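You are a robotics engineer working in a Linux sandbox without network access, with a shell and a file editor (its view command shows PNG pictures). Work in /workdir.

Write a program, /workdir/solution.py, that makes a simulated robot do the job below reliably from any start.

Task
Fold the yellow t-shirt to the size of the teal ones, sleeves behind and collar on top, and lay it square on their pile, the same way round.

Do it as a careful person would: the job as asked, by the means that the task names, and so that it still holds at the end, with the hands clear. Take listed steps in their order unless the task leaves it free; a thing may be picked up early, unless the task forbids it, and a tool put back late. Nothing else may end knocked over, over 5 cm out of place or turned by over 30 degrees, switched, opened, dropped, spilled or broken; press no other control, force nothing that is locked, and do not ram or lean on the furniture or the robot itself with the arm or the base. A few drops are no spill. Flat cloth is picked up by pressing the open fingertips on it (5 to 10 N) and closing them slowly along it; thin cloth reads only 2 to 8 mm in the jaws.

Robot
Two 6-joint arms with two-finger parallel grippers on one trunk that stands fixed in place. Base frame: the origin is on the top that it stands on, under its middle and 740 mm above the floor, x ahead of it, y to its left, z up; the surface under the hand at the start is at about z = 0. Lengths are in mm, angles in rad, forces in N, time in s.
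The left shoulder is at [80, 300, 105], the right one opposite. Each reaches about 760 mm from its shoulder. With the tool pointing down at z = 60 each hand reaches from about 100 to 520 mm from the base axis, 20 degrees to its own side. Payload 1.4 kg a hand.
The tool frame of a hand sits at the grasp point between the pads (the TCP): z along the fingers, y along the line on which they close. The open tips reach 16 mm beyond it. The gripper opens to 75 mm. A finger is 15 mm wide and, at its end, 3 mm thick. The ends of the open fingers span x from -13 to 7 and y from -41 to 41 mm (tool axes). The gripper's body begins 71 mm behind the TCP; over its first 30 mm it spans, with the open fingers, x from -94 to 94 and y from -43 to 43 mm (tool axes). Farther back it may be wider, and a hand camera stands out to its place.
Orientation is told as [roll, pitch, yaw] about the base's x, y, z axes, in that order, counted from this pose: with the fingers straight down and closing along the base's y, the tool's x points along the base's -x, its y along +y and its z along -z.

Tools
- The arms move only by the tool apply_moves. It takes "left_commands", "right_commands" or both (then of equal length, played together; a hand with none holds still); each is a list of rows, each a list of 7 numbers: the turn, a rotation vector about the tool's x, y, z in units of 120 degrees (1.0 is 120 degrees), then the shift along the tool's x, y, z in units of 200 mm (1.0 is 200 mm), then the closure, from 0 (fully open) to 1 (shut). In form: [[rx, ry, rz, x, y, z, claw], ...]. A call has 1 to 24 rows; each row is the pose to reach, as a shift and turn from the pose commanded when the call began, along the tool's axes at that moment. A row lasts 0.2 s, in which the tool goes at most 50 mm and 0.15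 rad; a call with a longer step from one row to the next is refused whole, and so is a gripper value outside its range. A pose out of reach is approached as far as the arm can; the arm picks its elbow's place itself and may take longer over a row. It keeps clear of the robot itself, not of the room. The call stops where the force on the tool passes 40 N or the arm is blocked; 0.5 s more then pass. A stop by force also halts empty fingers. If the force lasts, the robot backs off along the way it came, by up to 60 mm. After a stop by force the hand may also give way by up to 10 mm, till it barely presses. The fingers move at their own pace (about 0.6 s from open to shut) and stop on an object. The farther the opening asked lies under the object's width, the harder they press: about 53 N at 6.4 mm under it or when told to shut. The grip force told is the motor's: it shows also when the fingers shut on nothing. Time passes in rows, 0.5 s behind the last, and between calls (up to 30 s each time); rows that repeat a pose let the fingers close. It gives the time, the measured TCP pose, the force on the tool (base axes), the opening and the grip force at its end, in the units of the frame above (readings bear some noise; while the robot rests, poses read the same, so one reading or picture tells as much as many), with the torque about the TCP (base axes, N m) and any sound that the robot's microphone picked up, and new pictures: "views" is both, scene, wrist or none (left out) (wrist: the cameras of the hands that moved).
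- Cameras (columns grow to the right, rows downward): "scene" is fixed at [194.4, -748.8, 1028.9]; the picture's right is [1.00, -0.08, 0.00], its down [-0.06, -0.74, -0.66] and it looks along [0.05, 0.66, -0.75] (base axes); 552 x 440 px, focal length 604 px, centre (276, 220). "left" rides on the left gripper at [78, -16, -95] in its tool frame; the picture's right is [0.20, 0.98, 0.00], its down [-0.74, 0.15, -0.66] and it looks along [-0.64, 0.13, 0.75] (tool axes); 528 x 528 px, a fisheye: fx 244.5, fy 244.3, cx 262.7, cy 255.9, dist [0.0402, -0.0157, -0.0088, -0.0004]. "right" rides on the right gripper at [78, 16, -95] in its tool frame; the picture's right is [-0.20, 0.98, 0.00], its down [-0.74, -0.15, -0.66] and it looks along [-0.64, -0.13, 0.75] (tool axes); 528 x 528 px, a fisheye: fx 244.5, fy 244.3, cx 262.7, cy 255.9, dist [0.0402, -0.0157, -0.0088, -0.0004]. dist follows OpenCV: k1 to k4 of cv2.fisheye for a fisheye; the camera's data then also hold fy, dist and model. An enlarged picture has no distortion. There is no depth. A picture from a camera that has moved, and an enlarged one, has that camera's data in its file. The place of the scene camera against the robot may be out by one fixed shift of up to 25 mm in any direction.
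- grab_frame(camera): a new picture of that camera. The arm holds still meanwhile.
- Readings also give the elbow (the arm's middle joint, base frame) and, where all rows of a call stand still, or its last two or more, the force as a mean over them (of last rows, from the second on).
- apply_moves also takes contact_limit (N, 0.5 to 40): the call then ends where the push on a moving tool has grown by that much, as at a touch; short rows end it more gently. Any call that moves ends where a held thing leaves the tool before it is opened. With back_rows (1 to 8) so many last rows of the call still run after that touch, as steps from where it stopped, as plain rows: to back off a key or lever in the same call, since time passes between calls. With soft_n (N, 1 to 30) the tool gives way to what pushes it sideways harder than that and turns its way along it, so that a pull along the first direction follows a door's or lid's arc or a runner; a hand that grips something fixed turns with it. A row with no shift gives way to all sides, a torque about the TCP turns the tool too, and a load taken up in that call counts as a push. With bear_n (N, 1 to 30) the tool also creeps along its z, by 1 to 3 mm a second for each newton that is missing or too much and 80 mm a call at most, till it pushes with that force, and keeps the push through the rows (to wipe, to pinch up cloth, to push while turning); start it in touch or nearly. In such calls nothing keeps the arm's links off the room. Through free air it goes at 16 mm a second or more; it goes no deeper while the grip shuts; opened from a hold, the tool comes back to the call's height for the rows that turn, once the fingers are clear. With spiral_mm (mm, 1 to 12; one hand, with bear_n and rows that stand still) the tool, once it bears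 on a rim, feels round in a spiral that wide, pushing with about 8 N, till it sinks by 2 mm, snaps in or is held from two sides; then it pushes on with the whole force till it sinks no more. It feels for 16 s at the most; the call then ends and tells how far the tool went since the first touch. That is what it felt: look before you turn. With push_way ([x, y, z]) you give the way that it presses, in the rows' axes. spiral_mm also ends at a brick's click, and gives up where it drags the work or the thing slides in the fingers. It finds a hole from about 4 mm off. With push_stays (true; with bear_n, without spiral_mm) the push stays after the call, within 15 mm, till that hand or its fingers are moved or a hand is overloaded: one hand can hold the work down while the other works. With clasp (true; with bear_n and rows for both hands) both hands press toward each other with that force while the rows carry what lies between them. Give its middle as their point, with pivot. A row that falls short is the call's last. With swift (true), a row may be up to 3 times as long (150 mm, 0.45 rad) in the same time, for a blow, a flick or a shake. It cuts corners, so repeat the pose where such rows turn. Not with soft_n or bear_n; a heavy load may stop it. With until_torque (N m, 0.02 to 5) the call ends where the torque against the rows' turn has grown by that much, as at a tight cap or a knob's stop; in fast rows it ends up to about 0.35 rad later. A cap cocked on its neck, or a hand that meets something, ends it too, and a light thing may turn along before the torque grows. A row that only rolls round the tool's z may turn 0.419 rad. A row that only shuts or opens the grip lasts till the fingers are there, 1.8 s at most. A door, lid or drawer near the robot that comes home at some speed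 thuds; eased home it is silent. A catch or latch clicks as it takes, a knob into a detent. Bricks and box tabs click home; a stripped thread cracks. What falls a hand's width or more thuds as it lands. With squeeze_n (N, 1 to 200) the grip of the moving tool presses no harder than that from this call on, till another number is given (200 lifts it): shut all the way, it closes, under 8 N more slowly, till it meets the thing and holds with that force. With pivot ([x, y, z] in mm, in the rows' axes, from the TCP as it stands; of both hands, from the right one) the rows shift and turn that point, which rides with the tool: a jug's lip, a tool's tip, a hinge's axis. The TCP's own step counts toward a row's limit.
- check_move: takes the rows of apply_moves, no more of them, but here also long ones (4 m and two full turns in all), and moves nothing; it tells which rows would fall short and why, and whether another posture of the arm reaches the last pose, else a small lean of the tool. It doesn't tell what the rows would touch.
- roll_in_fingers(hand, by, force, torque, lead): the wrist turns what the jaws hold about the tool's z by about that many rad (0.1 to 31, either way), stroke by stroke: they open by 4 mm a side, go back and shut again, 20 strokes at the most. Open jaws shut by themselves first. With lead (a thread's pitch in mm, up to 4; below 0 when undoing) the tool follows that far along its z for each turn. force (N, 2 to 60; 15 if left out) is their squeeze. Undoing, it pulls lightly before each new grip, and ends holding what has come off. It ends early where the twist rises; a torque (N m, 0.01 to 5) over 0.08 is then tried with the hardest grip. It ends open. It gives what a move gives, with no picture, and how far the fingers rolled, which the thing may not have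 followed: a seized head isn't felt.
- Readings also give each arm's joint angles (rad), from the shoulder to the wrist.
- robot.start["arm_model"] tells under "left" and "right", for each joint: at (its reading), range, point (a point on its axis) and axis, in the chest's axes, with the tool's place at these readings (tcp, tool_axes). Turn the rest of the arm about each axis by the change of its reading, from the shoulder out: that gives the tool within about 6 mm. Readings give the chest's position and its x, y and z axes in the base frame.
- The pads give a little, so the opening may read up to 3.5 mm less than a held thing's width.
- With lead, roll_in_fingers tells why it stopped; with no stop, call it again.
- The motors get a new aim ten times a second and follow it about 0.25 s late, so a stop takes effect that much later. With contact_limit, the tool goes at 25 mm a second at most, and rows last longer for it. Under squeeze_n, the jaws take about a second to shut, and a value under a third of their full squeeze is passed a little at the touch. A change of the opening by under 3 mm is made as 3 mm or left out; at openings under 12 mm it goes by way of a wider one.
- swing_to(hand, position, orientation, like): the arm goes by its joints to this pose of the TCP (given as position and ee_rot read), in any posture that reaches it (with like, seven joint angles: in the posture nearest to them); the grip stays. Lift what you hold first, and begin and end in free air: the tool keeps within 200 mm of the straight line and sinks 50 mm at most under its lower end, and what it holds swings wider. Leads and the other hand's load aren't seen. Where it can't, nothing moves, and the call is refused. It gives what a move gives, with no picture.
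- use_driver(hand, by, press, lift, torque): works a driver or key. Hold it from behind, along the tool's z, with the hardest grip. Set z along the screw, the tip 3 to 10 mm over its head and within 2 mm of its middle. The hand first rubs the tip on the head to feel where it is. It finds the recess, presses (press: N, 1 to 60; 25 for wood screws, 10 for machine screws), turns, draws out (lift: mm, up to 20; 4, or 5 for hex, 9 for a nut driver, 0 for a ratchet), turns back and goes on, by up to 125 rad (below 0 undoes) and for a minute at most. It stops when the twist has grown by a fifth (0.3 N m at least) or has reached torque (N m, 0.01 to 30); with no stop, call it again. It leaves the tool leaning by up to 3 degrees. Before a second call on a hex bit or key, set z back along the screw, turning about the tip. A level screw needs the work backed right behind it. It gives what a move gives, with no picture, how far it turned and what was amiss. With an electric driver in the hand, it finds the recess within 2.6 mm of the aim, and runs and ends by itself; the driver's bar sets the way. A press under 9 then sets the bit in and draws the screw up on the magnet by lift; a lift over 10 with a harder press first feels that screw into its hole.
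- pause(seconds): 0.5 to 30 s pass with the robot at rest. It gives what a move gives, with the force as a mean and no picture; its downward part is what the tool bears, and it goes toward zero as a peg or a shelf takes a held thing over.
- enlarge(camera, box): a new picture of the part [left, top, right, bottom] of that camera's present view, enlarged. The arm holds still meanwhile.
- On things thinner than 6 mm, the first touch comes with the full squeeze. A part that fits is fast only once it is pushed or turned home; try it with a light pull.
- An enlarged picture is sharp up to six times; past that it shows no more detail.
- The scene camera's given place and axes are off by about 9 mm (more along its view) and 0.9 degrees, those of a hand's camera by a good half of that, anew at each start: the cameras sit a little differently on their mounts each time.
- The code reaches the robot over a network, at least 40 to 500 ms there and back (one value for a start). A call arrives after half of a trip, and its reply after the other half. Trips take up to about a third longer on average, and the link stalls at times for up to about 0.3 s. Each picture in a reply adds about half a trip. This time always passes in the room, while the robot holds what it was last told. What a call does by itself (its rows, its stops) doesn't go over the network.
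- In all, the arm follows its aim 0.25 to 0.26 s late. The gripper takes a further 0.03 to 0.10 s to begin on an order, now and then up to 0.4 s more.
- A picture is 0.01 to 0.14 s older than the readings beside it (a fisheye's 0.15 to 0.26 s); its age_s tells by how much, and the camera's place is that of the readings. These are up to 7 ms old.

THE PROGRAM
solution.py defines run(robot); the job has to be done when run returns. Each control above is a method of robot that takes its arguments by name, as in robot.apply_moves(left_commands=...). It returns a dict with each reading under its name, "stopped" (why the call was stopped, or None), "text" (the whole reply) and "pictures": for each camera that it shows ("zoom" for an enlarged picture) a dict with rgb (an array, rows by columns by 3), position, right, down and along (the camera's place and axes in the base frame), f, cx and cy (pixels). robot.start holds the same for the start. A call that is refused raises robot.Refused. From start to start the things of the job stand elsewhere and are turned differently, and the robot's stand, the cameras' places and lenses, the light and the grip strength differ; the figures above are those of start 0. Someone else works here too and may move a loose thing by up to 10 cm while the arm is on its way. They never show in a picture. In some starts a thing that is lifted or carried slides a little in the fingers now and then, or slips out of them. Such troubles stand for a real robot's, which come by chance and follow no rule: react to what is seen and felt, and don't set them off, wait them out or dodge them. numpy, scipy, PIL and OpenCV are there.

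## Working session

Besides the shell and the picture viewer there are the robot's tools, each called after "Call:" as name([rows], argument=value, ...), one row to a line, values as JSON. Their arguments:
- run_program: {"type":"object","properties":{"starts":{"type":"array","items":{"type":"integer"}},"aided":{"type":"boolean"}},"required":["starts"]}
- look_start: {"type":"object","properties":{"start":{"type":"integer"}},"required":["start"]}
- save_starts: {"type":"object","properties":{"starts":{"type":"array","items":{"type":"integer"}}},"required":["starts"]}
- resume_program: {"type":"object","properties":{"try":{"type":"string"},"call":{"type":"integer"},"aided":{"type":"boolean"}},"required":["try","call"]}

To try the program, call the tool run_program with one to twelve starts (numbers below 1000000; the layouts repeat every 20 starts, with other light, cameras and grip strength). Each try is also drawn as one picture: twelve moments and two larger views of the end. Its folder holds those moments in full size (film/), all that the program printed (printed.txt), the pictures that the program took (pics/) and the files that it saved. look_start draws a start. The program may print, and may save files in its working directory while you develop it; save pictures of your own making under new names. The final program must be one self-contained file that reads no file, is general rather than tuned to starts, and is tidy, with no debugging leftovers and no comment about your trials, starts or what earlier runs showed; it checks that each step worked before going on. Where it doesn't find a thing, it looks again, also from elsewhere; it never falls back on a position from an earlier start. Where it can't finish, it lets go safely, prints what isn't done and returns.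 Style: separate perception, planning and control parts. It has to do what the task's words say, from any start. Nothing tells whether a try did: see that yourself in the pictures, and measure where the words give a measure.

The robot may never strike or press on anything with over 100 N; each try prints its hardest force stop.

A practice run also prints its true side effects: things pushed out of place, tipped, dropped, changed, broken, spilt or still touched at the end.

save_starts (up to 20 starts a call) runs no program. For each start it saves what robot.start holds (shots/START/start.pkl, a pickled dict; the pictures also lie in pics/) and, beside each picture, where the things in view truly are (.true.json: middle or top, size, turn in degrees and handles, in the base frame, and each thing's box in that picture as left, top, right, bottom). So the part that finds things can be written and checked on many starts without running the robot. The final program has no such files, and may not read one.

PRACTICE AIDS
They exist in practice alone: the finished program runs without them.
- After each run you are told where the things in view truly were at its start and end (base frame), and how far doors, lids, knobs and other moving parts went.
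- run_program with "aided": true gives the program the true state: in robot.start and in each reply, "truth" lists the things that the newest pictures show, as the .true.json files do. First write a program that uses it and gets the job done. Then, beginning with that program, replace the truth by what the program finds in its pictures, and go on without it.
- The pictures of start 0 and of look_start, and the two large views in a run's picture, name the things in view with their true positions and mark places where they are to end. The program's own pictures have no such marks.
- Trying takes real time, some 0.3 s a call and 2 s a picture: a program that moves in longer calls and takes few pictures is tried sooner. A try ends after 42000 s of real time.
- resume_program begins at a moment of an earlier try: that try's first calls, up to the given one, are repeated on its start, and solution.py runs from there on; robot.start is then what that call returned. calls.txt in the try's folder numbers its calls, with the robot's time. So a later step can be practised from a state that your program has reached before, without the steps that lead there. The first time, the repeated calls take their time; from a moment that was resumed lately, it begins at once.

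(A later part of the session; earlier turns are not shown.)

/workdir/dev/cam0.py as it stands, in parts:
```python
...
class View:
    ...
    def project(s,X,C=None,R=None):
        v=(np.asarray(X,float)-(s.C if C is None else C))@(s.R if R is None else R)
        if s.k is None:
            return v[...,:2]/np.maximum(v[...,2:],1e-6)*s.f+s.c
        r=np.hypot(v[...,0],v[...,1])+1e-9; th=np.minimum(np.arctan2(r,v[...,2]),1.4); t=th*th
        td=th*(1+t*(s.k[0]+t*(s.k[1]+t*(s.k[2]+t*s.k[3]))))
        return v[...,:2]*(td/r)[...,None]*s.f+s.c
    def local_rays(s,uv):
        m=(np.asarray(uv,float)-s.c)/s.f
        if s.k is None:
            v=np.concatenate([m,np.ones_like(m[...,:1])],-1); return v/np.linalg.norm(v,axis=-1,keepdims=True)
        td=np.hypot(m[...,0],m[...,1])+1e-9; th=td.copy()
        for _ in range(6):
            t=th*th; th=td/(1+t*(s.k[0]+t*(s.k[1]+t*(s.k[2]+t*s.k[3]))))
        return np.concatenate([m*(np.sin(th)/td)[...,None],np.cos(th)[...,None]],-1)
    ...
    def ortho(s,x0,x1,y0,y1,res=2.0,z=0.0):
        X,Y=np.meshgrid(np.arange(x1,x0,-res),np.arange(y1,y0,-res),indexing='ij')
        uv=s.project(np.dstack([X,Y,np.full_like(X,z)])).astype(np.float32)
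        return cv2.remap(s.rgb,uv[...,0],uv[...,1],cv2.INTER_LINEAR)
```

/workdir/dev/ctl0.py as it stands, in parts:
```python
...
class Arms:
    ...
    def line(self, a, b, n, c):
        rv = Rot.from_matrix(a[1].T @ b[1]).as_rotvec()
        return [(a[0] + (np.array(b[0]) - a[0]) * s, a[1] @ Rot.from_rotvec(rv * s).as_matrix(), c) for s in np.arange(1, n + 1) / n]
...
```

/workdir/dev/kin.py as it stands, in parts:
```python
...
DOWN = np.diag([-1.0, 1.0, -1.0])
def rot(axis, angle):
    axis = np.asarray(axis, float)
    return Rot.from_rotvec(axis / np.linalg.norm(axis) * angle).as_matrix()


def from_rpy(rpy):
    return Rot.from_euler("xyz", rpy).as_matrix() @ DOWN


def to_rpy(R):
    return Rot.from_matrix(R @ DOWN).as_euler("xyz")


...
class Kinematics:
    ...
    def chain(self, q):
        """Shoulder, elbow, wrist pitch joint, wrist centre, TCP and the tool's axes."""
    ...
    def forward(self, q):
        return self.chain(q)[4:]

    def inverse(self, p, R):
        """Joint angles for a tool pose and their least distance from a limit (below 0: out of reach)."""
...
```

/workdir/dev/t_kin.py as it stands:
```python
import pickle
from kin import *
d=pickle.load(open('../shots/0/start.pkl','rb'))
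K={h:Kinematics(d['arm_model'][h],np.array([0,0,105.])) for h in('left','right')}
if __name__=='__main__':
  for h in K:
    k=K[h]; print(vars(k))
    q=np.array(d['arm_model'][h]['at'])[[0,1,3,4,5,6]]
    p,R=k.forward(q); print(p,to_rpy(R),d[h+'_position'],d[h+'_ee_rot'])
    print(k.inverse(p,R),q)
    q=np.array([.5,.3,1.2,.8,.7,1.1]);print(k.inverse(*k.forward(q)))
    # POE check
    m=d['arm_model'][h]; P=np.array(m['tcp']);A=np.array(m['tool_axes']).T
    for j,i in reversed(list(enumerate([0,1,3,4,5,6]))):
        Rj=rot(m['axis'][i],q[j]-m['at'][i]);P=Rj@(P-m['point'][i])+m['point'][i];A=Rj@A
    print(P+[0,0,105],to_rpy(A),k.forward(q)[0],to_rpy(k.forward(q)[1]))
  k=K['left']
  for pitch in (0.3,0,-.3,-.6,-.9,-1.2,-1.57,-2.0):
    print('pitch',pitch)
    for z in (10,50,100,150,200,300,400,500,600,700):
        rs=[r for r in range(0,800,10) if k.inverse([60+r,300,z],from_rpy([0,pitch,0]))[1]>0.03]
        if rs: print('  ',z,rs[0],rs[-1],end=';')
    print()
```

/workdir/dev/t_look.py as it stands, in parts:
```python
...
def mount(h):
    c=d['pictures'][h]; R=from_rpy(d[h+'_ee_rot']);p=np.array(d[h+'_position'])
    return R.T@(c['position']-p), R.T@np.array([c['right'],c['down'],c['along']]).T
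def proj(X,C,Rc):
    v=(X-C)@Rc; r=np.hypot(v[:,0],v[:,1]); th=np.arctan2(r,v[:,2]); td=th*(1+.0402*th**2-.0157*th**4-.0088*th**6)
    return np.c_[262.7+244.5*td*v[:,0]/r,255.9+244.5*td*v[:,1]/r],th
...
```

View /workdir/pics/a.png

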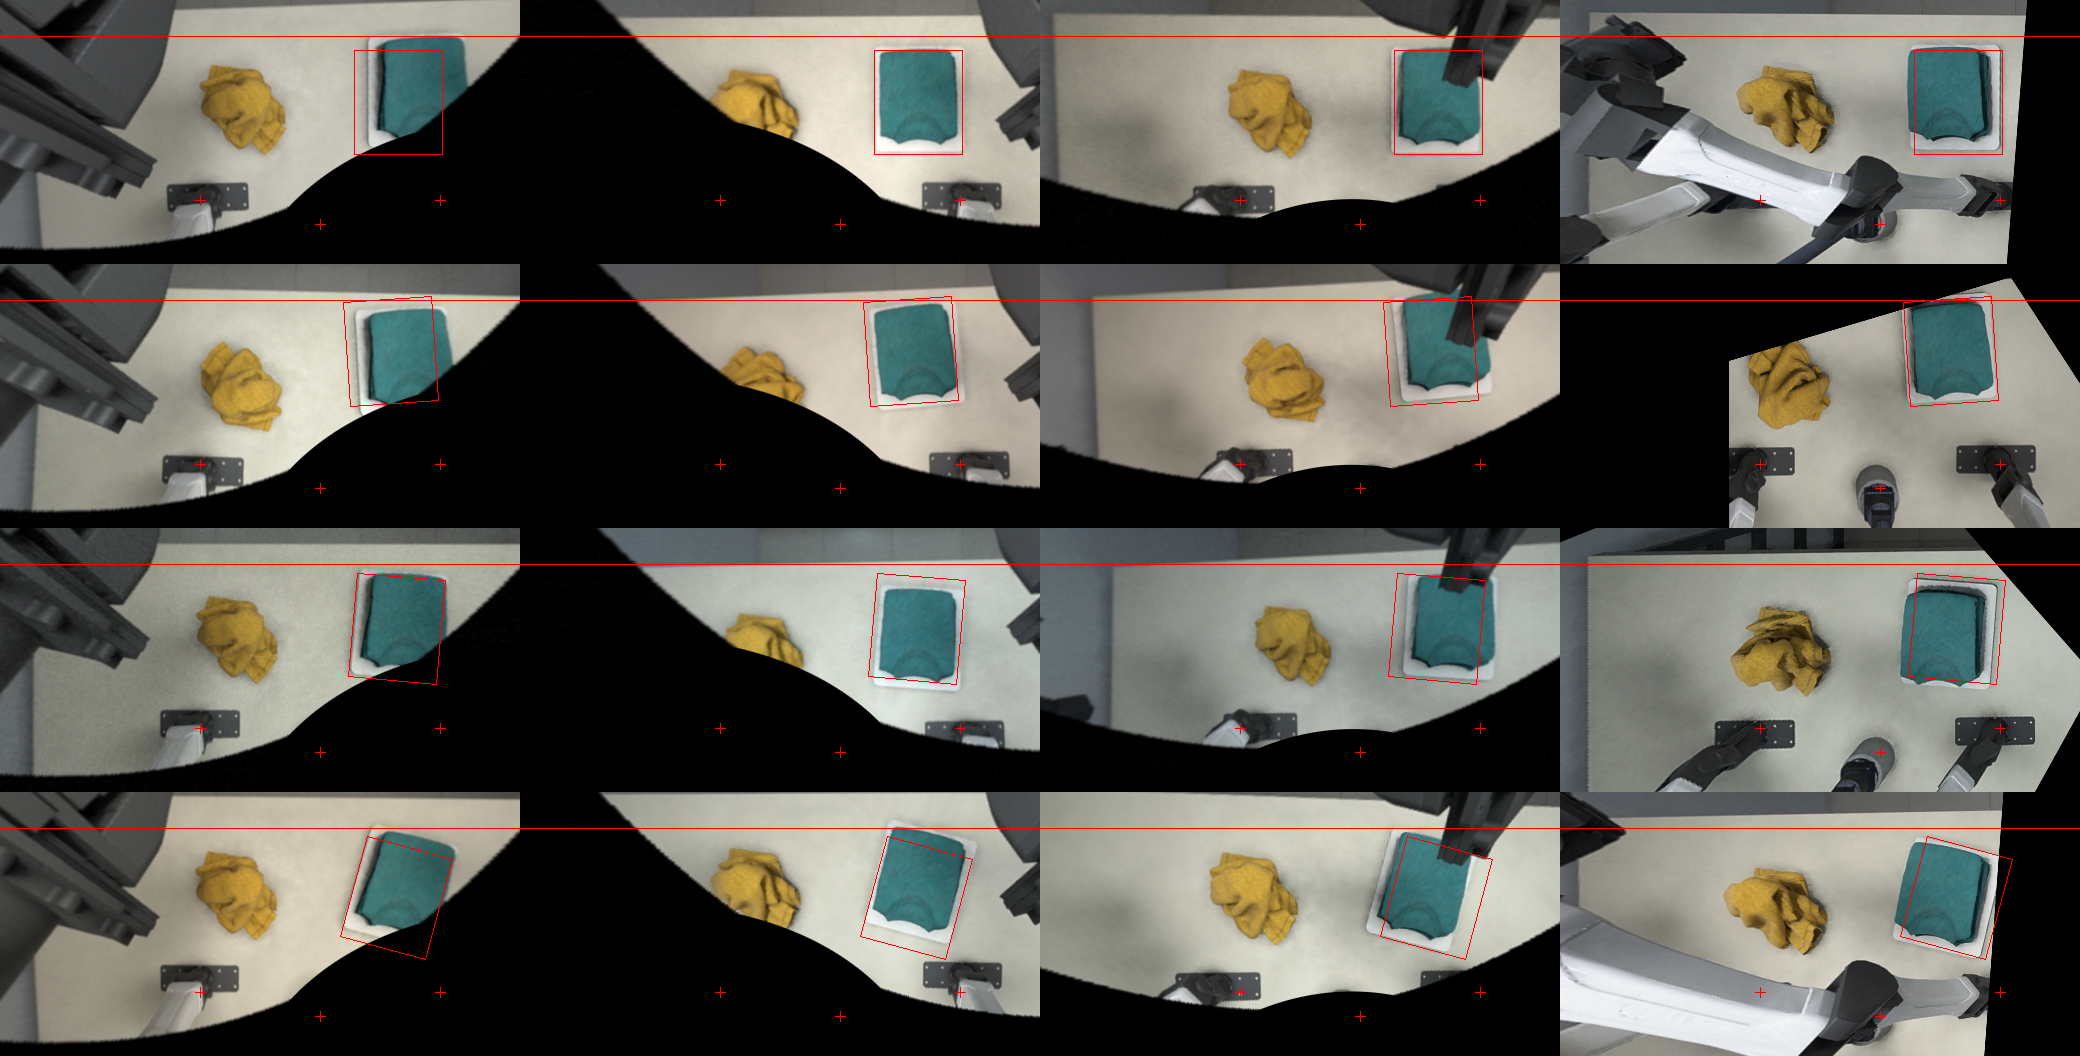

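```bash
cd /workdir/dev; cat > t_o2.py <<'EOF'
from cam0 import *; import pickle,json
from PIL import Image
def load(f):
    d=json.load(open(f+'.json')); d['rgb']=np.array(Image.open(f+'.png').convert('RGB')); return View(d)
if __name__=='__main__':
  row=[]
  for f,y in (('../runs/004_start8/pics/003_right',300),('../runs/005_start1/pics/000_scene',-300),('../runs/005_start0/pics/003_left',300),('../runs/005_start0/pics/003_right',-300)):
    o=load(f).ortho(-10,130,y-130,y+130,0.5).copy()
    for gx in range(0,130,20): cv2.line(o,(0,int((130-gx)*2)),(12,int((130-gx)*2)),(255,0,0))
    for gy in range(-120,130,20): cv2.line(o,(int((130-gy)*2),0),(int((130-gy)*2),12),(255,0,0))
    row.append(o)
  Image.fromarray(np.vstack([np.hstack(row[:2]),np.hstack(row[2:])])).save('../pics/a.png')
EOF
python3 t_o2.py
```

```text
(no output)
```

View /workdir/pics/a.png

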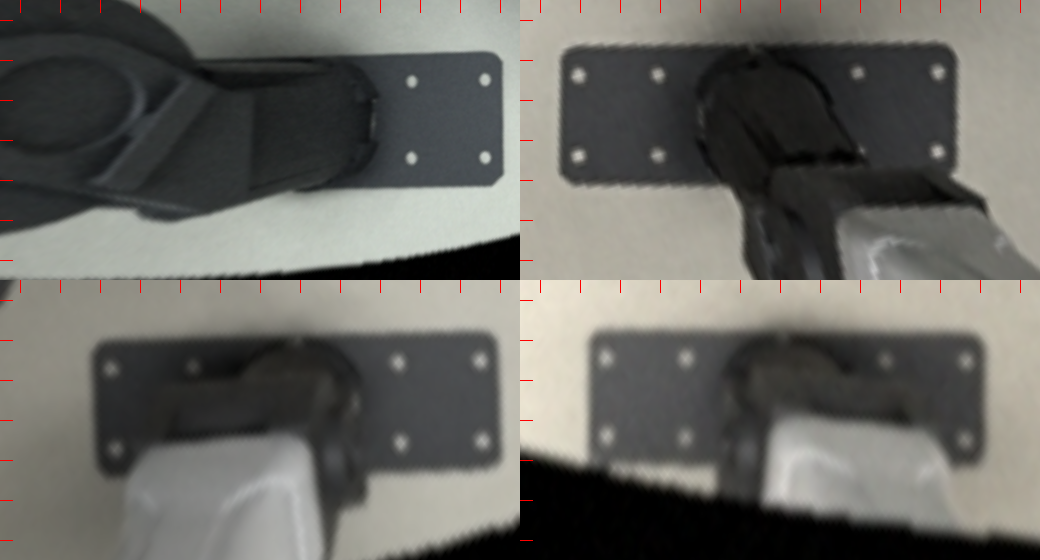

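```bash
cd /workdir/dev; cat > ba.py <<'EOF'
from cam0 import *; from t_kin import K,Rot,rot,from_rpy; import pickle,json,sys,itertools
from PIL import Image
from scipy.optimize import least_squares
from scipy.ndimage import map_coordinates
def mask(h,w):
    m=np.zeros((528,528),np.uint8)
    if w<10: P=[[(265,210),(175,345),(112,378),(115,450),(160,480),(160,528),(325,528),(330,480),(405,450),(405,410),(355,400),(345,345)]]
    else: P=[[(183,198),(40,335),(100,420),(165,415),(190,205)],[(342,228),(315,400),(410,430),(450,390),(435,340)],[(95,390),(450,385),(410,470),(325,490),(325,528),(160,528),(150,480),(110,460)]]
    for p in P: cv2.fillPoly(m,[np.array(p)],1)
    if h=='right': m=m[:,::-1].copy()
    m=cv2.dilate(m,np.ones((31,31)))
    yy,xx=np.mgrid[:528,:528]; m[np.hypot(xx-263,yy-256)>258]=1; m[:4]=m[-4:]=1;m[:,:4]=m[:,-4:]=1
    return m
def seg(a,b,n,inside,kind):
    a,b=np.array(a,float),np.array(b,float); return [(a+(b-a)*u,(b-a)/np.linalg.norm(b-a),np.array(inside,float),kind) for u in (np.arange(n)+.5)/n]
def marks(board,X0=515,Y0=720):
    M=[]  # inside = direction of the brighter side
    M+=seg([X0,-700,0],[X0,700,0],70,[-1,0,0],1)
    M+=seg([-150,Y0,0],[480,Y0,0],20,[0,-1,0],2)
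    for y in(300,-300):
        for s in(1,-1):
            M+=seg([95,y+s*42,1],[95,y+s*92,1],6,[1,0,0],0)+seg([32,y+s*100,1],[88,y+s*100,1],7,[0,s,0],0)+seg([25,y+s*55,1],[25,y+s*92,1],4,[-1,0,0],0)
    a=np.radians(board['yaw']);u=np.array([np.cos(a),np.sin(a),0]);v=np.array([-np.sin(a),np.cos(a),0]);c=np.r_[board['centre'][:2],9]
    for s in(1,-1):
        M+=seg(c+s*110*u-110*v,c+s*110*u+110*v,12,-s*u,3)+seg(c+s*130*v-90*u,c+s*130*v+90*u,10,-s*v,3)
    return [np.array(x) for x in zip(*M)]
def measure(v,C,R,M,rng):
    P,T,I,kind=M
    uv=v.project(P,C,R); t=v.project(P+T,C,R)-uv; n=np.c_[-t[:,1],t[:,0]]; n/=np.linalg.norm(n,axis=1)[:,None]+1e-9
    n*=np.sign(np.sum(n*(v.project(P+I,C,R)-uv),1))[:,None]
    s=np.arange(-rng-2,rng+2.01,0.5); pts=uv[:,None]+s[None,:,None]*n[:,None]
    g=map_coordinates(v.g,[pts[...,1],pts[...,0]],order=1,mode='nearest'); d=(g[:,4:]-g[:,:-4])[:,:]
    bad=map_coordinates(v.m,[pts[...,1],pts[...,0]],order=0,cval=1)[:,2:-2]>0
    d[bad]=0; j=d.argmax(1); r=np.arange(len(P)); jj=np.clip(j,1,d.shape[1]-2)
    a,b,c=d[r,jj-1],d[r,jj],d[r,jj+1]; off=s[2:-2][jj]+0.25*(a-c)/np.minimum(a-2*b+c,-1e-6)
    ok=(j==jj)&(b>np.where(kind==3,5,14))&~bad[r,jj-1]&~bad[r,jj+1]&(((P-C)@R)[:,2]>0)&(np.linalg.norm(P-C,axis=1)<1000)
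    return ok,uv+off[:,None]*n,n
def coarse(v,M):
    best=(-1,None); P,T,I,kind=M
    g=cv2.GaussianBlur(v.g,(0,0),2); gx=cv2.Sobel(g,cv2.CV_32F,1,0)*(1-v.m);gy=cv2.Sobel(g,cv2.CV_32F,0,1)*(1-v.m)
    uv=v.project(P); n=v.project(P+I)-uv; n/=np.linalg.norm(n,axis=1)[:,None]+1e-9
    w=np.where(kind==0,2,np.where(kind==2,0.2,1))
    G=Rot.from_rotvec(np.array(list(itertools.product(np.radians(np.arange(-7,7.1,.7)),repeat=3)))).as_matrix()
    sc=[]
    for Q in G:
        u=np.clip(v.project(P,v.C,Q@v.R).round().astype(int),0,527); sc.append((np.clip(gx[u[:,1],u[:,0]]*n[:,0]+gy[u[:,1],u[:,0]]*n[:,1],0,60)*w).sum())
    return G[np.argmax(sc)]
def load(n):
    S=pickle.load(open(f'../runs/005_start{n}/shots.pkl','rb')); V=[]
    T=json.load(open(f'../shots/{n}/pics/000_scene.true.json'))['things']; board=[t for t in T if 'board' in t['name']][0]
    for i,r in enumerate(S):
        for h in('left','right'):
            if h in r['pictures'] and h+'_position' in r:
                v=View(r['pictures'][h]); v.h=h; v.i=i; v.q=np.array(r[h+'_joint angles'])[[0,1,3,4,5,6]]
                v.p=np.array(r[h+'_position']);v.Rt=from_rpy(r[h+'_ee_rot'])
                v.g=cv2.GaussianBlur(v.rgb.astype(np.float32).mean(2),(0,0),0.7); v.m=mask(h,r[h+'_gripper_width']); V.append(v)
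    return V,board
def torque(k,q):
    sh,el,kn,wr,p,R=k.chain(q); out=rot([0,0,1],-k.side*q[0])[:,0]; g=p-R[:,2]*100-R[:,0]*25
    r=lambda a:a@out
    ms=[(1.2,(sh+el)/2),(1.0,(el+kn)/2),(0.4,(kn+wr)/2),(1.0,g)]
    t=[sum(m*(r(x)-r(o)) for m,x in ms[j:])*9.81e-3 for j,o in enumerate((sh,el,kn))]
    ax5=rot([0,0,1],-k.side*q[0])@rot([0,1,0],q[1]+q[2]+q[3]-np.pi)@[k.side,0,0]; ax6=-k.side*R[:,2]
    return np.array([0]+t+[np.cross(g-wr,[0,0,-9.81e-3])@ax5,np.cross(g-wr,[0,0,-9.81e-3])@ax6])
def posed(v,x,comp):
    k=K[v.h]
    if not hasattr(v,'t'):
        p,R=k.forward(v.q); v.t=R.T@(v.C-p); v.M=R.T@v.R; v.tau=torque(k,v.q)
    p,R=k.forward(v.q+x[:6]+comp*v.tau)
    return p+R@(v.t+x[6:9]*1000),R@v.M@Rot.from_rotvec(x[9:12]).as_matrix(),p,R
SIG=np.r_[.02,.02,.02,.04,.04,.04,.003,.003,.003,.006,.006,.006]
def unpack(x,v): return x[:12] if v.h=='left' else x[12:24]
def solve(n):
    V,board=load(n); M0=marks(board)
    x=np.zeros(24+2+6); obs={}
    def resid(x):
        out=[x[:12]/SIG,x[12:24]/SIG,x[24:26]/30,x[26:]/np.array([1e-4,.003,.003,.02,.02,.02])]
        P=M0[0].copy(); P[M0[3]==1,0]+=x[24]; P[M0[3]==2,1]+=x[25]
        for v in V:
            if id(v) in obs:
                ok,t,nn=obs[id(v)]; C,R=posed(v,unpack(x,v),x[26:])[:2]
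                e=np.sum((v.project(P[ok],C,R)-t[ok])*nn[ok],1); v.e=e; out.append(e/np.sqrt(1+(e/sc)**2)**.5/1.5)
        return np.concatenate(out)
    high=[v for v in V if v.C[2]>480]
    for v in high:
        Q=coarse(v,M0); obs[id(v)]=measure(v,v.C,Q@v.R,M0,5)
    sc=2; x=least_squares(resid,x,x_scale='jac',max_nfev=12).x
    for rng,use in((4,high),(12,V),(8,V),(5,V),(4,V)):
        M=marks(board,515+x[24],720+x[25])
        for v in use: obs[id(v)]=measure(v,*posed(v,unpack(x,v),x[26:])[:2],M,rng)
        sc=max(1,rng/4); x=least_squares(resid,x,x_scale='jac',max_nfev=8).x
    resid(x); np.set_printoptions(precision=2,suppress=True,linewidth=200)
    print('start',n,'X0,Y0',515+x[24],720+x[25],'comp deg/Nm',np.degrees(x[26:]))
    for o in(0,12): print('  dq deg',np.degrees(x[o:o+6]),'mount',x[o+6:o+9]*1000,np.degrees(x[o+9:o+12]))
    print('  res',' '.join(f"{v.h[0]}{v.i}:{np.median(abs(v.e)):.1f}({len(v.e)})" for v in V if len(v.e)))
    print('  tcp err',' '.join(f"{v.h[0]}{v.i}:{(posed(v,unpack(x,v),x[26:])[2]-v.p).round().astype(int)}" for v in V if v.C[2]<260))
    ims=[]
    for v in V:
        C,R=posed(v,unpack(x,v),x[26:])[:2]; im=v.rgb.copy()
        for u in v.project(M[0],C,R):
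            if 0<u[0]<527 and 0<u[1]<527 and not v.m[int(u[1]),int(u[0])]: cv2.circle(im,tuple(u.round().astype(int).tolist()),1,(255,0,0),-1)
        ims.append(im)
    ims+=[ims[0]*0]*(20-len(ims)); Image.fromarray(np.vstack([np.hstack(ims[i:i+5]) for i in range(0,20,5)])).save(f'../pics/ba{n}.png')
    return x
if __name__=='__main__':
    for n in sys.argv[1:]: solve(int(n))
EOF
export OMP_NUM_THREADS=1; (python3 ba.py 0 1 8 > /tmp/b1 2>&1 & python3 ba.py 10 16 19 > /tmp/b2 2>&1; wait); cat /tmp/b1 /tmp/b2
```

```text
start 0 X0,Y0 506.99239612131976 749.219870676364 comp deg/Nm [-0.    0.03 -0.06  0.28  0.32 -1.73]
  dq deg [-1.15  2.71 -2.16  3.1  -1.53 -3.11] mount [-16.44  11.43   9.11] [ 0.15  0.23 -0.05]
  dq deg [-0.94 -0.29  1.   -0.09 -1.51  0.61] mount [-5.6   4.64 -0.02] [-0.23 -0.22 -0.36]
  res l0:1.9(21) r0:0.6(31) l1:0.2(81) r1:0.5(97) l3:0.7(75) r3:0.3(20) l4:0.6(70) l5:0.9(31) r5:1.0(80) l6:2.3(21) r6:3.6(26) l7:0.5(7) r7:4.2(17) l8:2.0(25) r8:0.3(45) l9:1.2(40) r9:0.4(44) l10:0.3(79) r10:0.4(94)
  tcp err l0:[-2  5 -5] r0:[-2 -1 -2] l6:[0 0 1] r6:[ 0 -2 -1] l7:[-3  0  1] r7:[ 0 -3 -2] l8:[  0   8 -11] r8:[-4 -1 -3] l9:[  3   9 -14] r9:[-1  2 -1]
start 1 X0,Y0 509.8622382289367 716.2241041372663 comp deg/Nm [ 0.    0.07 -0.04  0.1   0.73 -0.4 ]
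  dq deg [ 0.81 -1.35  1.5  -1.96  1.75  0.28] mount [-8.21  1.05  2.94] [-0.56 -0.2  -0.17]
  dq deg [ 0.35 -0.42  1.27 -2.59  0.52  3.04] mount [-2.77 -0.07 -2.77] [-0.37  0.22  0.25]
  res l0:0.8(27) r0:0.5(37) l1:0.2(71) r1:0.5(88) l3:0.2(74) r3:0.4(19) l4:0.2(67) l5:1.3(29) r5:0.5(79) l6:1.5(27) r6:0.5(26) l7:0.6(14) r7:0.5(18) l8:0.3(32) r8:0.5(38) l9:0.3(43) r9:1.1(43) l10:0.2(70) r10:0.5(84)
  tcp err l0:[ 3  0 -2] r0:[ 7  3 -8] l6:[1 3 0] r6:[ 1  7 -6] l7:[ 0  2 -2] r7:[-1  5 -6] l8:[ 2 -4 -1] r8:[ 3  2 -4] l9:[ 0 -4  0] r9:[ 7 -1 -6]
start 8 X0,Y0 507.7944947055731 724.8107876968118 comp deg/Nm [-0.    0.04  0.29  0.07  0.08 -0.04]
  dq deg [ 0.1  -0.05 -0.81  0.05  0.53  0.05] mount [ 0.43  3.05 -7.94] [0.22 0.35 0.19]
  dq deg [ 1.7  -2.08  0.24 -3.26  1.72  1.64] mount [  9.07   0.7  -10.75] [0.03 0.5  0.5 ]
  res l0:1.3(27) r0:1.2(20) l1:0.3(75) r1:0.2(85) l3:0.2(78) r3:0.5(19) l4:0.4(68) l5:0.2(31) r5:1.2(84) l6:0.5(32) r6:2.0(15) l7:3.6(22) r7:1.3(14) l8:0.8(32) r8:0.6(36) l9:0.3(52) r9:0.8(36) l10:0.2(74) r10:0.4(81)
  tcp err l0:[-2  1 -3] r0:[8 7 2] l6:[-3 -2 -2] r6:[-2  9  2] l7:[-2 -1 -2] r7:[-3  9  3] l8:[-2  2 -4] r8:[6 5 2] l9:[ 0  2 -5] r9:[ 7  0 -2]
start 10 X0,Y0 508.9050622972045 743.6480544978642 comp deg/Nm [ 0.   -0.01 -0.08  1.09  1.59 -0.89]
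  dq deg [-0.21  1.83 -2.29  3.73  0.8   0.11] mount [-2.87 -3.5   1.27] [0.92 0.   0.14]
  dq deg [-2.45 -0.48 -0.57  4.75 -2.65 -0.6 ] mount [-4.34  5.02  9.39] [ 0.47  0.09 -0.14]
  res l0:0.5(17) r0:1.0(21) l1:0.4(76) r1:0.4(105) l3:0.4(79) r3:0.4(25) l4:0.7(65) l5:0.2(35) r5:0.9(80) l6:0.4(29) r6:2.9(1) l7:2.3(7) r7:0.7(8) l8:1.6(22) r8:1.0(31) l9:1.5(40) r9:1.4(29) l10:0.4(78) r10:0.2(104)
  tcp err l0:[-3  3  3] r0:[-15  -7  10] l6:[-3 -1  7] r6:[  1 -15  11] l7:[-4  0  6] r7:[  1 -15   9] l8:[-2  7  0] r8:[-15  -6   6] l9:[-1 10 -3] r9:[-13   3  10]
start 16 X0,Y0 507.05599749824887 729.1190815142451 comp deg/Nm [ 0.    0.04 -0.02  0.24  0.82 -0.96]
  dq deg [-0.09  0.34  0.33 -0.48  0.26 -2.05] mount [-2.82 -1.    0.47] [-0.24 -0.03  0.08]
  dq deg [-0.39 -0.68  0.01  0.84 -0.8  -3.81] mount [-0.08  2.25  5.25] [ 0.11  0.14 -0.08]
  res l0:0.2(26) r0:0.5(35) l1:0.2(76) r1:0.2(85) l3:0.2(80) r3:0.7(21) l4:0.4(69) l5:0.5(31) r5:0.3(75) l6:0.6(29) r6:2.7(27) l7:2.8(14) r7:1.3(18) l8:0.6(35) r8:0.6(45) l9:0.4(52) r9:1.3(47) l10:0.4(74) r10:0.4(81)
  tcp err l0:[ 1  3 -5] r0:[-3 -3  2] l6:[ 0  2 -3] r6:[ 0 -5  3] l7:[-2  2 -3] r7:[ 2 -2  2] l8:[ 3  1 -7] r8:[-1  0  2] l9:[ 2  1 -8] r9:[-5  0  3]
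start 19 X0,Y0 508.9747339571061 727.6899668362975 comp deg/Nm [-0.    0.08  0.09  0.29 -1.68  0.17]
  dq deg [ 1.06 -1.48 -0.29  0.22  3.61  0.37] mount [-3.42 -4.04 -3.42] [ 0.28 -0.09  0.09]
  dq deg [ 0.37 -1.1   1.43 -1.77  1.52  2.76] mount [-1.5  -3.06  1.39] [ 0.31 -0.56 -0.29]
  res l0:0.6(28) r0:0.1(33) l1:0.1(79) r1:0.3(89) l3:0.5(76) r3:0.5(19) l4:0.9(65) l5:0.9(31) r5:0.4(78) l6:0.8(39) r6:2.7(30) l7:2.4(16) r7:0.8(20) l8:0.4(34) r8:0.4(39) l9:0.5(50) r9:0.6(45) l10:0.3(78) r10:0.5(89)
  tcp err l0:[-1  4  4] r0:[ 1  0 -5] l6:[-6  5  7] r6:[ 0  0 -6] l7:[-5  3  3] r7:[ 0 -2 -5] l8:[2 2 7] r8:[-2 -4 -4] l9:[0 2 5] r9:[ 0 -1 -6]
```

```bash
cd /workdir/dev; cat > t_tips.py <<'EOF'
from cam0 import *; from t_kin import *
import pickle
def tip(v,uv,r=22):
    g=cv2.GaussianBlur(v.rgb.max(2).astype(np.float32),(0,0),0.7); u0,v0=int(uv[0])-r,int(uv[1])-r
    w=g[v0:v0+2*r+20,u0:u0+2*r+1]; lo,hi=np.percentile(w,3),np.percentile(w,60)
    n,lab=cv2.connectedComponents((w<(lo+hi)/2).astype(np.uint8)); ids=[i for i in np.unique(lab[-1]) if i]
    if not ids or hi-lo<40: return None
    m=lab==max(ids,key=lambda i:(lab==i).sum()); ys,xs=np.nonzero(m); t=ys.min()
    if t<2: return None
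    return np.array([u0+xs[ys<=t+2].mean(),v0+t])
np.set_printoptions(precision=1,suppress=True,linewidth=200)
for h in('left','right'):
    out={1:[],-1:[]}
    for n in range(20):
        s=pickle.load(open(f'../shots/{n}/start.pkl','rb')); v=View(s['pictures'][h]); p=np.array(s[h+'_position']);R=from_rpy(s[h+'_ee_rot'])
        for sg in(1,-1):
            e=v.project(p+R@[0,sg*39,16]); t=tip(v,e)
            if t is None: continue
            d=R.T@(v.R@v.local_rays(t)); c=R.T@(v.C-p); out[sg].append(np.r_[t,c+d*(16-c[2])/d[2]])
        if n<3: print(h,R.T@(v.C-p),v.f,v.c,v.k)
    for sg in out: a=np.array(out[sg]); print(h,sg,len(a),a.mean(0),a.std(0))
    print([ (np.array(out[1])[:8,2:4]).tolist()] if 0 else '')
EOF
python3 t_tips.py
```

```text
left [ 77.  -16.1 -95.5] [244.5 244.3] [262.7 255.9] [ 0. -0. -0. -0.]
left [ 78.1 -15.9 -95.9] [244.5 244.3] [262.7 255.9] [ 0. -0. -0. -0.]
left [ 78.3 -16.1 -95.7] [244.5 244.3] [262.7 255.9] [ 0. -0. -0. -0.]
left 1 20 [332.8 238.2   4.2  41.1  16. ] [4.5 5.6 3.9 3.  0. ]
left -1 19 [191.9 214.6   3.9 -40.1  16. ] [6.1 6.3 3.8 3.6 0. ]

right [ 77.5  16.1 -94.9] [244.5 244.3] [262.7 255.9] [ 0. -0. -0. -0.]
right [ 77.7  16.4 -94.9] [244.5 244.3] [262.7 255.9] [ 0. -0. -0. -0.]
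right [ 78.   16.1 -95.4] [244.5 244.3] [262.7 255.9] [ 0. -0. -0. -0.]
right 1 18 [332.  216.3   3.4  39.1  16. ] [7.2 5.5 3.4 4.1 0. ]
right -1 20 [193.8 239.8   3.5 -40.3  16. ] [4.6 4.6 3.3 2.7 0. ]
```

```bash
cd /workdir/dev; cat > t_design.py <<'EOF'
from ba import *
from t_look import mount
from t_kin import d,to_rpy,DOWN
import math
h='left';k=K[h];t,Mm=mount(h); v=View(d['pictures'][h]); msk=mask(h,0)
def cam(q,x):
    p,R=k.forward(q+x[:6]); return p+R@(t+x[6:9]*1000),R@Mm@Rot.from_rotvec(x[9:12]).as_matrix(),p,R
# landmarks as points+normals
E=[([509,y,0],[0,1,0],1) for y in range(-700,701,200)]
for y in(300,-300):
    for s in(1,-1): E+=[([95,y+s*70,0],[0,1,0],0),([60,y+s*100,0],[1,0,0],0)]
P=np.array([e[0] for e in E],float);T=np.array([e[1] for e in E],float);kind=np.array([e[2] for e in E])
def segd(a,b,c,dd):
    s=np.linspace(0,1,14)[:,None]; return np.linalg.norm((a+(b-a)*s)[:,None]-(c+(dd-c)*s)[None],axis=2).min()
def info(q):
    C,R,p,Rt=cam(q,np.zeros(12)); uv=v.project(P,C,R); ij=np.clip(uv.astype(int),0,527); ch=k.chain(q)
    ok=(msk[ij[:,1],ij[:,0]]==0)&(np.linalg.norm(P-C,axis=1)<950)&(C[0]<500)
    for i in np.nonzero(ok)[0]:
        if min(segd(C,P[i],ch[0],ch[1]),segd(C,P[i],ch[1],ch[2]),segd(C,P[i],np.array([60,-300,30.]),np.array([80,-300,300.])),segd(C,P[i],np.array([60,300,30.]),np.array([70,300,100.])))<45: ok[i]=False
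    if ok.sum()<3: return None
    tt=v.project(P+T,C,R)-uv; n=np.c_[-tt[:,1],tt[:,0]]; n/=np.linalg.norm(n,axis=1)[:,None]
    J=np.zeros((len(P),14))
    for j in range(12):
        x=np.zeros(12);x[j]=1e-5; J[:,j]=np.sum((v.project(P,*cam(q,x)[:2])-uv)*n,1)/1e-5
    ex=np.sum((v.project(P+[1,0,0],C,R)-uv)*n,1)*(kind==1); J[:,12]=ex;J[:,13]=ex*P[:,1]
    J=J[ok]; S=np.eye(len(J))*0.4**2+J[:,:6]@np.diag(np.radians([.05,.05,.05,.2,.2,.2])**2)@J[:,:6].T
    return J.T@np.linalg.solve(S,J)
def ori(yaw,lean,toward): return rot([-math.sin(toward),math.cos(toward),0],-lean)@rot([0,0,1],yaw)@DOWN
W=[]
for p in([200,350,20],[450,350,20],[200,0,20],[450,50,20],[300,-100,60],[400,-100,60],[300,180,20]):
    az=math.atan2(p[1]-300,p[0]-60)
    for dy in(-1,0,1):
        for lean in np.arange(0,1,.05):
            q,m=k.inverse(p,ori(az+dy,lean,az))
            if m>.05: W.append(q);break
JW=[]
for q in W:
    p0=cam(q,np.zeros(12))[2]; J=np.zeros((3,14))
    for j in range(6): x=np.zeros(12);x[j]=1e-5;J[:,j]=(cam(q,x)[2]-p0)/1e-5
    JW.append(J)
JW=np.array(JW)
I=np.diag(1/np.r_[SIG[:6],.0012,.0012,.0012,SIG[9:],30,.005]**2)
err=lambda I:np.sqrt(np.einsum('wij,jk,wik->i',JW,np.linalg.inv(I),JW)/len(JW))
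rng=np.random.default_rng(0);cand=[]
while len(cand)<1500:
    q=np.array([rng.uniform(-.8,1.25),rng.uniform(-.7,1.2),rng.uniform(.65,2.4),rng.uniform(.3,1.44),rng.uniform(.8,2.4),rng.uniform(-1.95,1.95)])
    C,R,p,Rt=cam(q,np.zeros(12))
    if min(p[2],C[2]-20)<170 or min(p[0],C[0])<130 or p[1]<-150 or np.hypot(p[0]-60,p[1]-300)<170: continue
    F=info(q)
    if F is not None: cand.append((q,F))
print(err(I)); q=np.array([-0.08,-0.08,0.71,1.44,1.12,1.94]); I=I+info(q); print(err(I))
q=np.array([0.87,0.21,0.65,1.2,1.46,1.93]); I=I+info(q); print(err(I))
for it in range(6):
    q,F=min(cand,key=lambda c:np.linalg.norm(err(I+c[1]))); I=I+F; C,R,p,Rt=cam(q,np.zeros(12))
    print(q.round(2).tolist(),'tcp',p.round(),to_rpy(Rt).round(2),'cam',C.round(),R[:,2].round(2),err(I).round(2))
EOF
python3 t_design.py
```

```text
[11.19138825 10.48195837  8.84250804]
[4.01617684 3.94956227 8.46795473]
[3.51851658 3.50566484 4.09248214]
[0.98, 0.17, 1.37, 1.31, 1.28, 1.48] tcp [189. -55. 219.] [-0.32  0.25  0.42] cam [137. -62. 331.] [ 0.44  0.08 -0.89] [1.75 1.7  1.99]
[1.17, -0.26, 2.11, 1.24, 2.22, -1.47] tcp [267. 160. 171.] [ 0.15  0.63 -2.56] cam [257. 189. 290.] [ 0.06 -0.26 -0.97] [1.14 1.07 1.6 ]
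[1.0, 0.19, 1.5, 0.54, 1.16, -0.72] tcp [ 291. -132.  221.] [ 0.53 -0.85 -2.17] cam [299.  -9. 211.] [-0.07 -0.99  0.1 ] [0.84 0.87 1.26]
[-0.2, -0.25, 1.95, 1.32, 1.11, 0.83] tcp [279. 240. 179.] [-0.42  0.24  0.95] cam [229. 211. 289.] [ 0.41  0.26 -0.87] [0.72 0.75 1.17]
[1.13, -0.46, 2.16, 0.37, 1.41, -0.27] tcp [192. -18. 216.] [ 0.33 -1.05 -1.7 ] cam [160.  99. 192.] [ 0.26 -0.94  0.22] [0.65 0.68 1.05]
[0.85, 0.45, 1.36, 1.39, 0.88, 1.45] tcp [199. -70. 170.] [-0.03  0.69  0.61] cam [208. -80. 293.] [-0.05  0.1  -0.99] [0.59 0.63 0.97]
```

```bash
cd /workdir/dev; cat > t_look3.py <<'EOF'
from t_look import *
from ba import mask
import sys
for h,area,ylim in (('left',[80,510,-60,470],(215,900)),('right',[80,510,-60,470],(-900,60)),('left',[70,510,-60,470],(100,900))):
  k=K[h];t,M=mount(h);print(h,area)
  occ=mask(h,0); occ=cv2.erode(occ,np.ones((9,9)))
  X=np.array([[x,y,0] for x in np.linspace(area[0],area[1],7) for y in np.linspace(area[2],area[3],8)])
  dt=cv2.distanceTransform(occ,cv2.DIST_L2,3)
  def cost(q,show=False):
    ch=k.chain(q);p,R=ch[4:];C=p+R@t;Rc=R@M
    if C[2]<150 or p[2]<200: return 1000-C[2]-p[2]
    uv,th=proj(X,C,Rc); ij=np.clip(uv.astype(int),0,527)
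    ys=np.array([a[1] for a in ch[2:5]]+[C[1]])
    c1=np.maximum(0,th-1.02).mean()*60+dt[ij[:,1],ij[:,0]].mean()/2+(np.maximum(0,ylim[0]-ys)+np.maximum(0,ys-ylim[1])).sum()/20
    D=X-C;dist=np.linalg.norm(D,axis=1)
    c=c1+np.mean((dist/(-D[:,2]))**2)
    if show: print('  ',q.round(2).tolist(),'tcp',p.round(),'wr',ch[3].round(),'cam',C.round(),Rc[:,2].round(2),th.max().round(2),round(c1,2),round(c,2))
    return c
  for seed in range(3):
    b=[(a+.08,b-.08) for a,b in k.limits]; b[0]=(-1.2,1.4); b[2]=(0.65,2.9); b[3]=(0,1.44); b[5]=(-1.95,1.95)
    r=differential_evolution(cost,b,seed=seed,maxiter=150,popsize=15,tol=1e-3,polish=False)
    cost(r.x,True)
EOF
python3 t_look3.py
```

```text
left [80, 510, -60, 470]
   [-0.58, -0.75, 1.6, 1.44, 1.52, -1.75] tcp [186. 424. 352.] wr [ 94. 323. 457.] cam [ 81. 455. 410.] [ 0.84 -0.28 -0.46] 1.11 0.36 2.3
   [0.86, -0.88, 1.26, 1.44, 1.67, 1.71] tcp [ 98. 216. 470.] wr [  9. 359. 505.] cam [-17. 221. 517.] [ 0.92 -0.01 -0.38] 1.06 0.21 1.76
   [0.8, -0.87, 1.23, 1.44, 1.64, 1.72] tcp [ 97. 215. 477.] wr [  5. 357. 509.] cam [-18. 218. 525.] [ 0.92 -0.   -0.38] 1.06 0.22 1.76
right [80, 510, -60, 470]
   [0.89, 0.06, 0.65, 1.3, 1.46, 1.88] tcp [245.  23. 506.] wr [ 197. -132.  562.] cam [152.   1. 585.] [ 0.75  0.16 -0.64] 1.02 0.0 1.33
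   [-0.39, -0.49, 0.65, 0.87, 0.12, -1.94] tcp [ 103. -144.  671.] wr [   2. -276.  627.] cam [ 110. -259.  717.] [-0.08  0.92 -0.38] 1.04 0.02 1.61
   [0.88, 0.05, 0.65, 1.3, 1.45, 1.89] tcp [245.  21. 507.] wr [ 196. -134.  563.] cam [153.  -1. 586.] [ 0.75  0.16 -0.64] 1.02 0.0 1.33
left [70, 510, -60, 470]
   [0.87, -0.58, 1.3, 1.44, 1.64, 1.61] tcp [160. 132. 418.] wr [ 93. 261. 509.] cam [ 55. 128. 483.] [ 0.85  0.06 -0.52] 1.07 0.26 1.75
   [0.89, -0.58, 1.29, 1.44, 1.66, 1.62] tcp [159. 132. 420.] wr [ 91. 261. 510.] cam [ 54. 128. 485.] [ 0.85  0.06 -0.52] 1.07 0.27 1.75
   [-0.24, -0.74, 1.36, 1.44, 1.58, -1.9] tcp [199. 378. 436.] wr [ 60. 300. 500.] cam [102. 434. 489.] [ 0.77 -0.48 -0.43] 1.23 0.85 2.43
```

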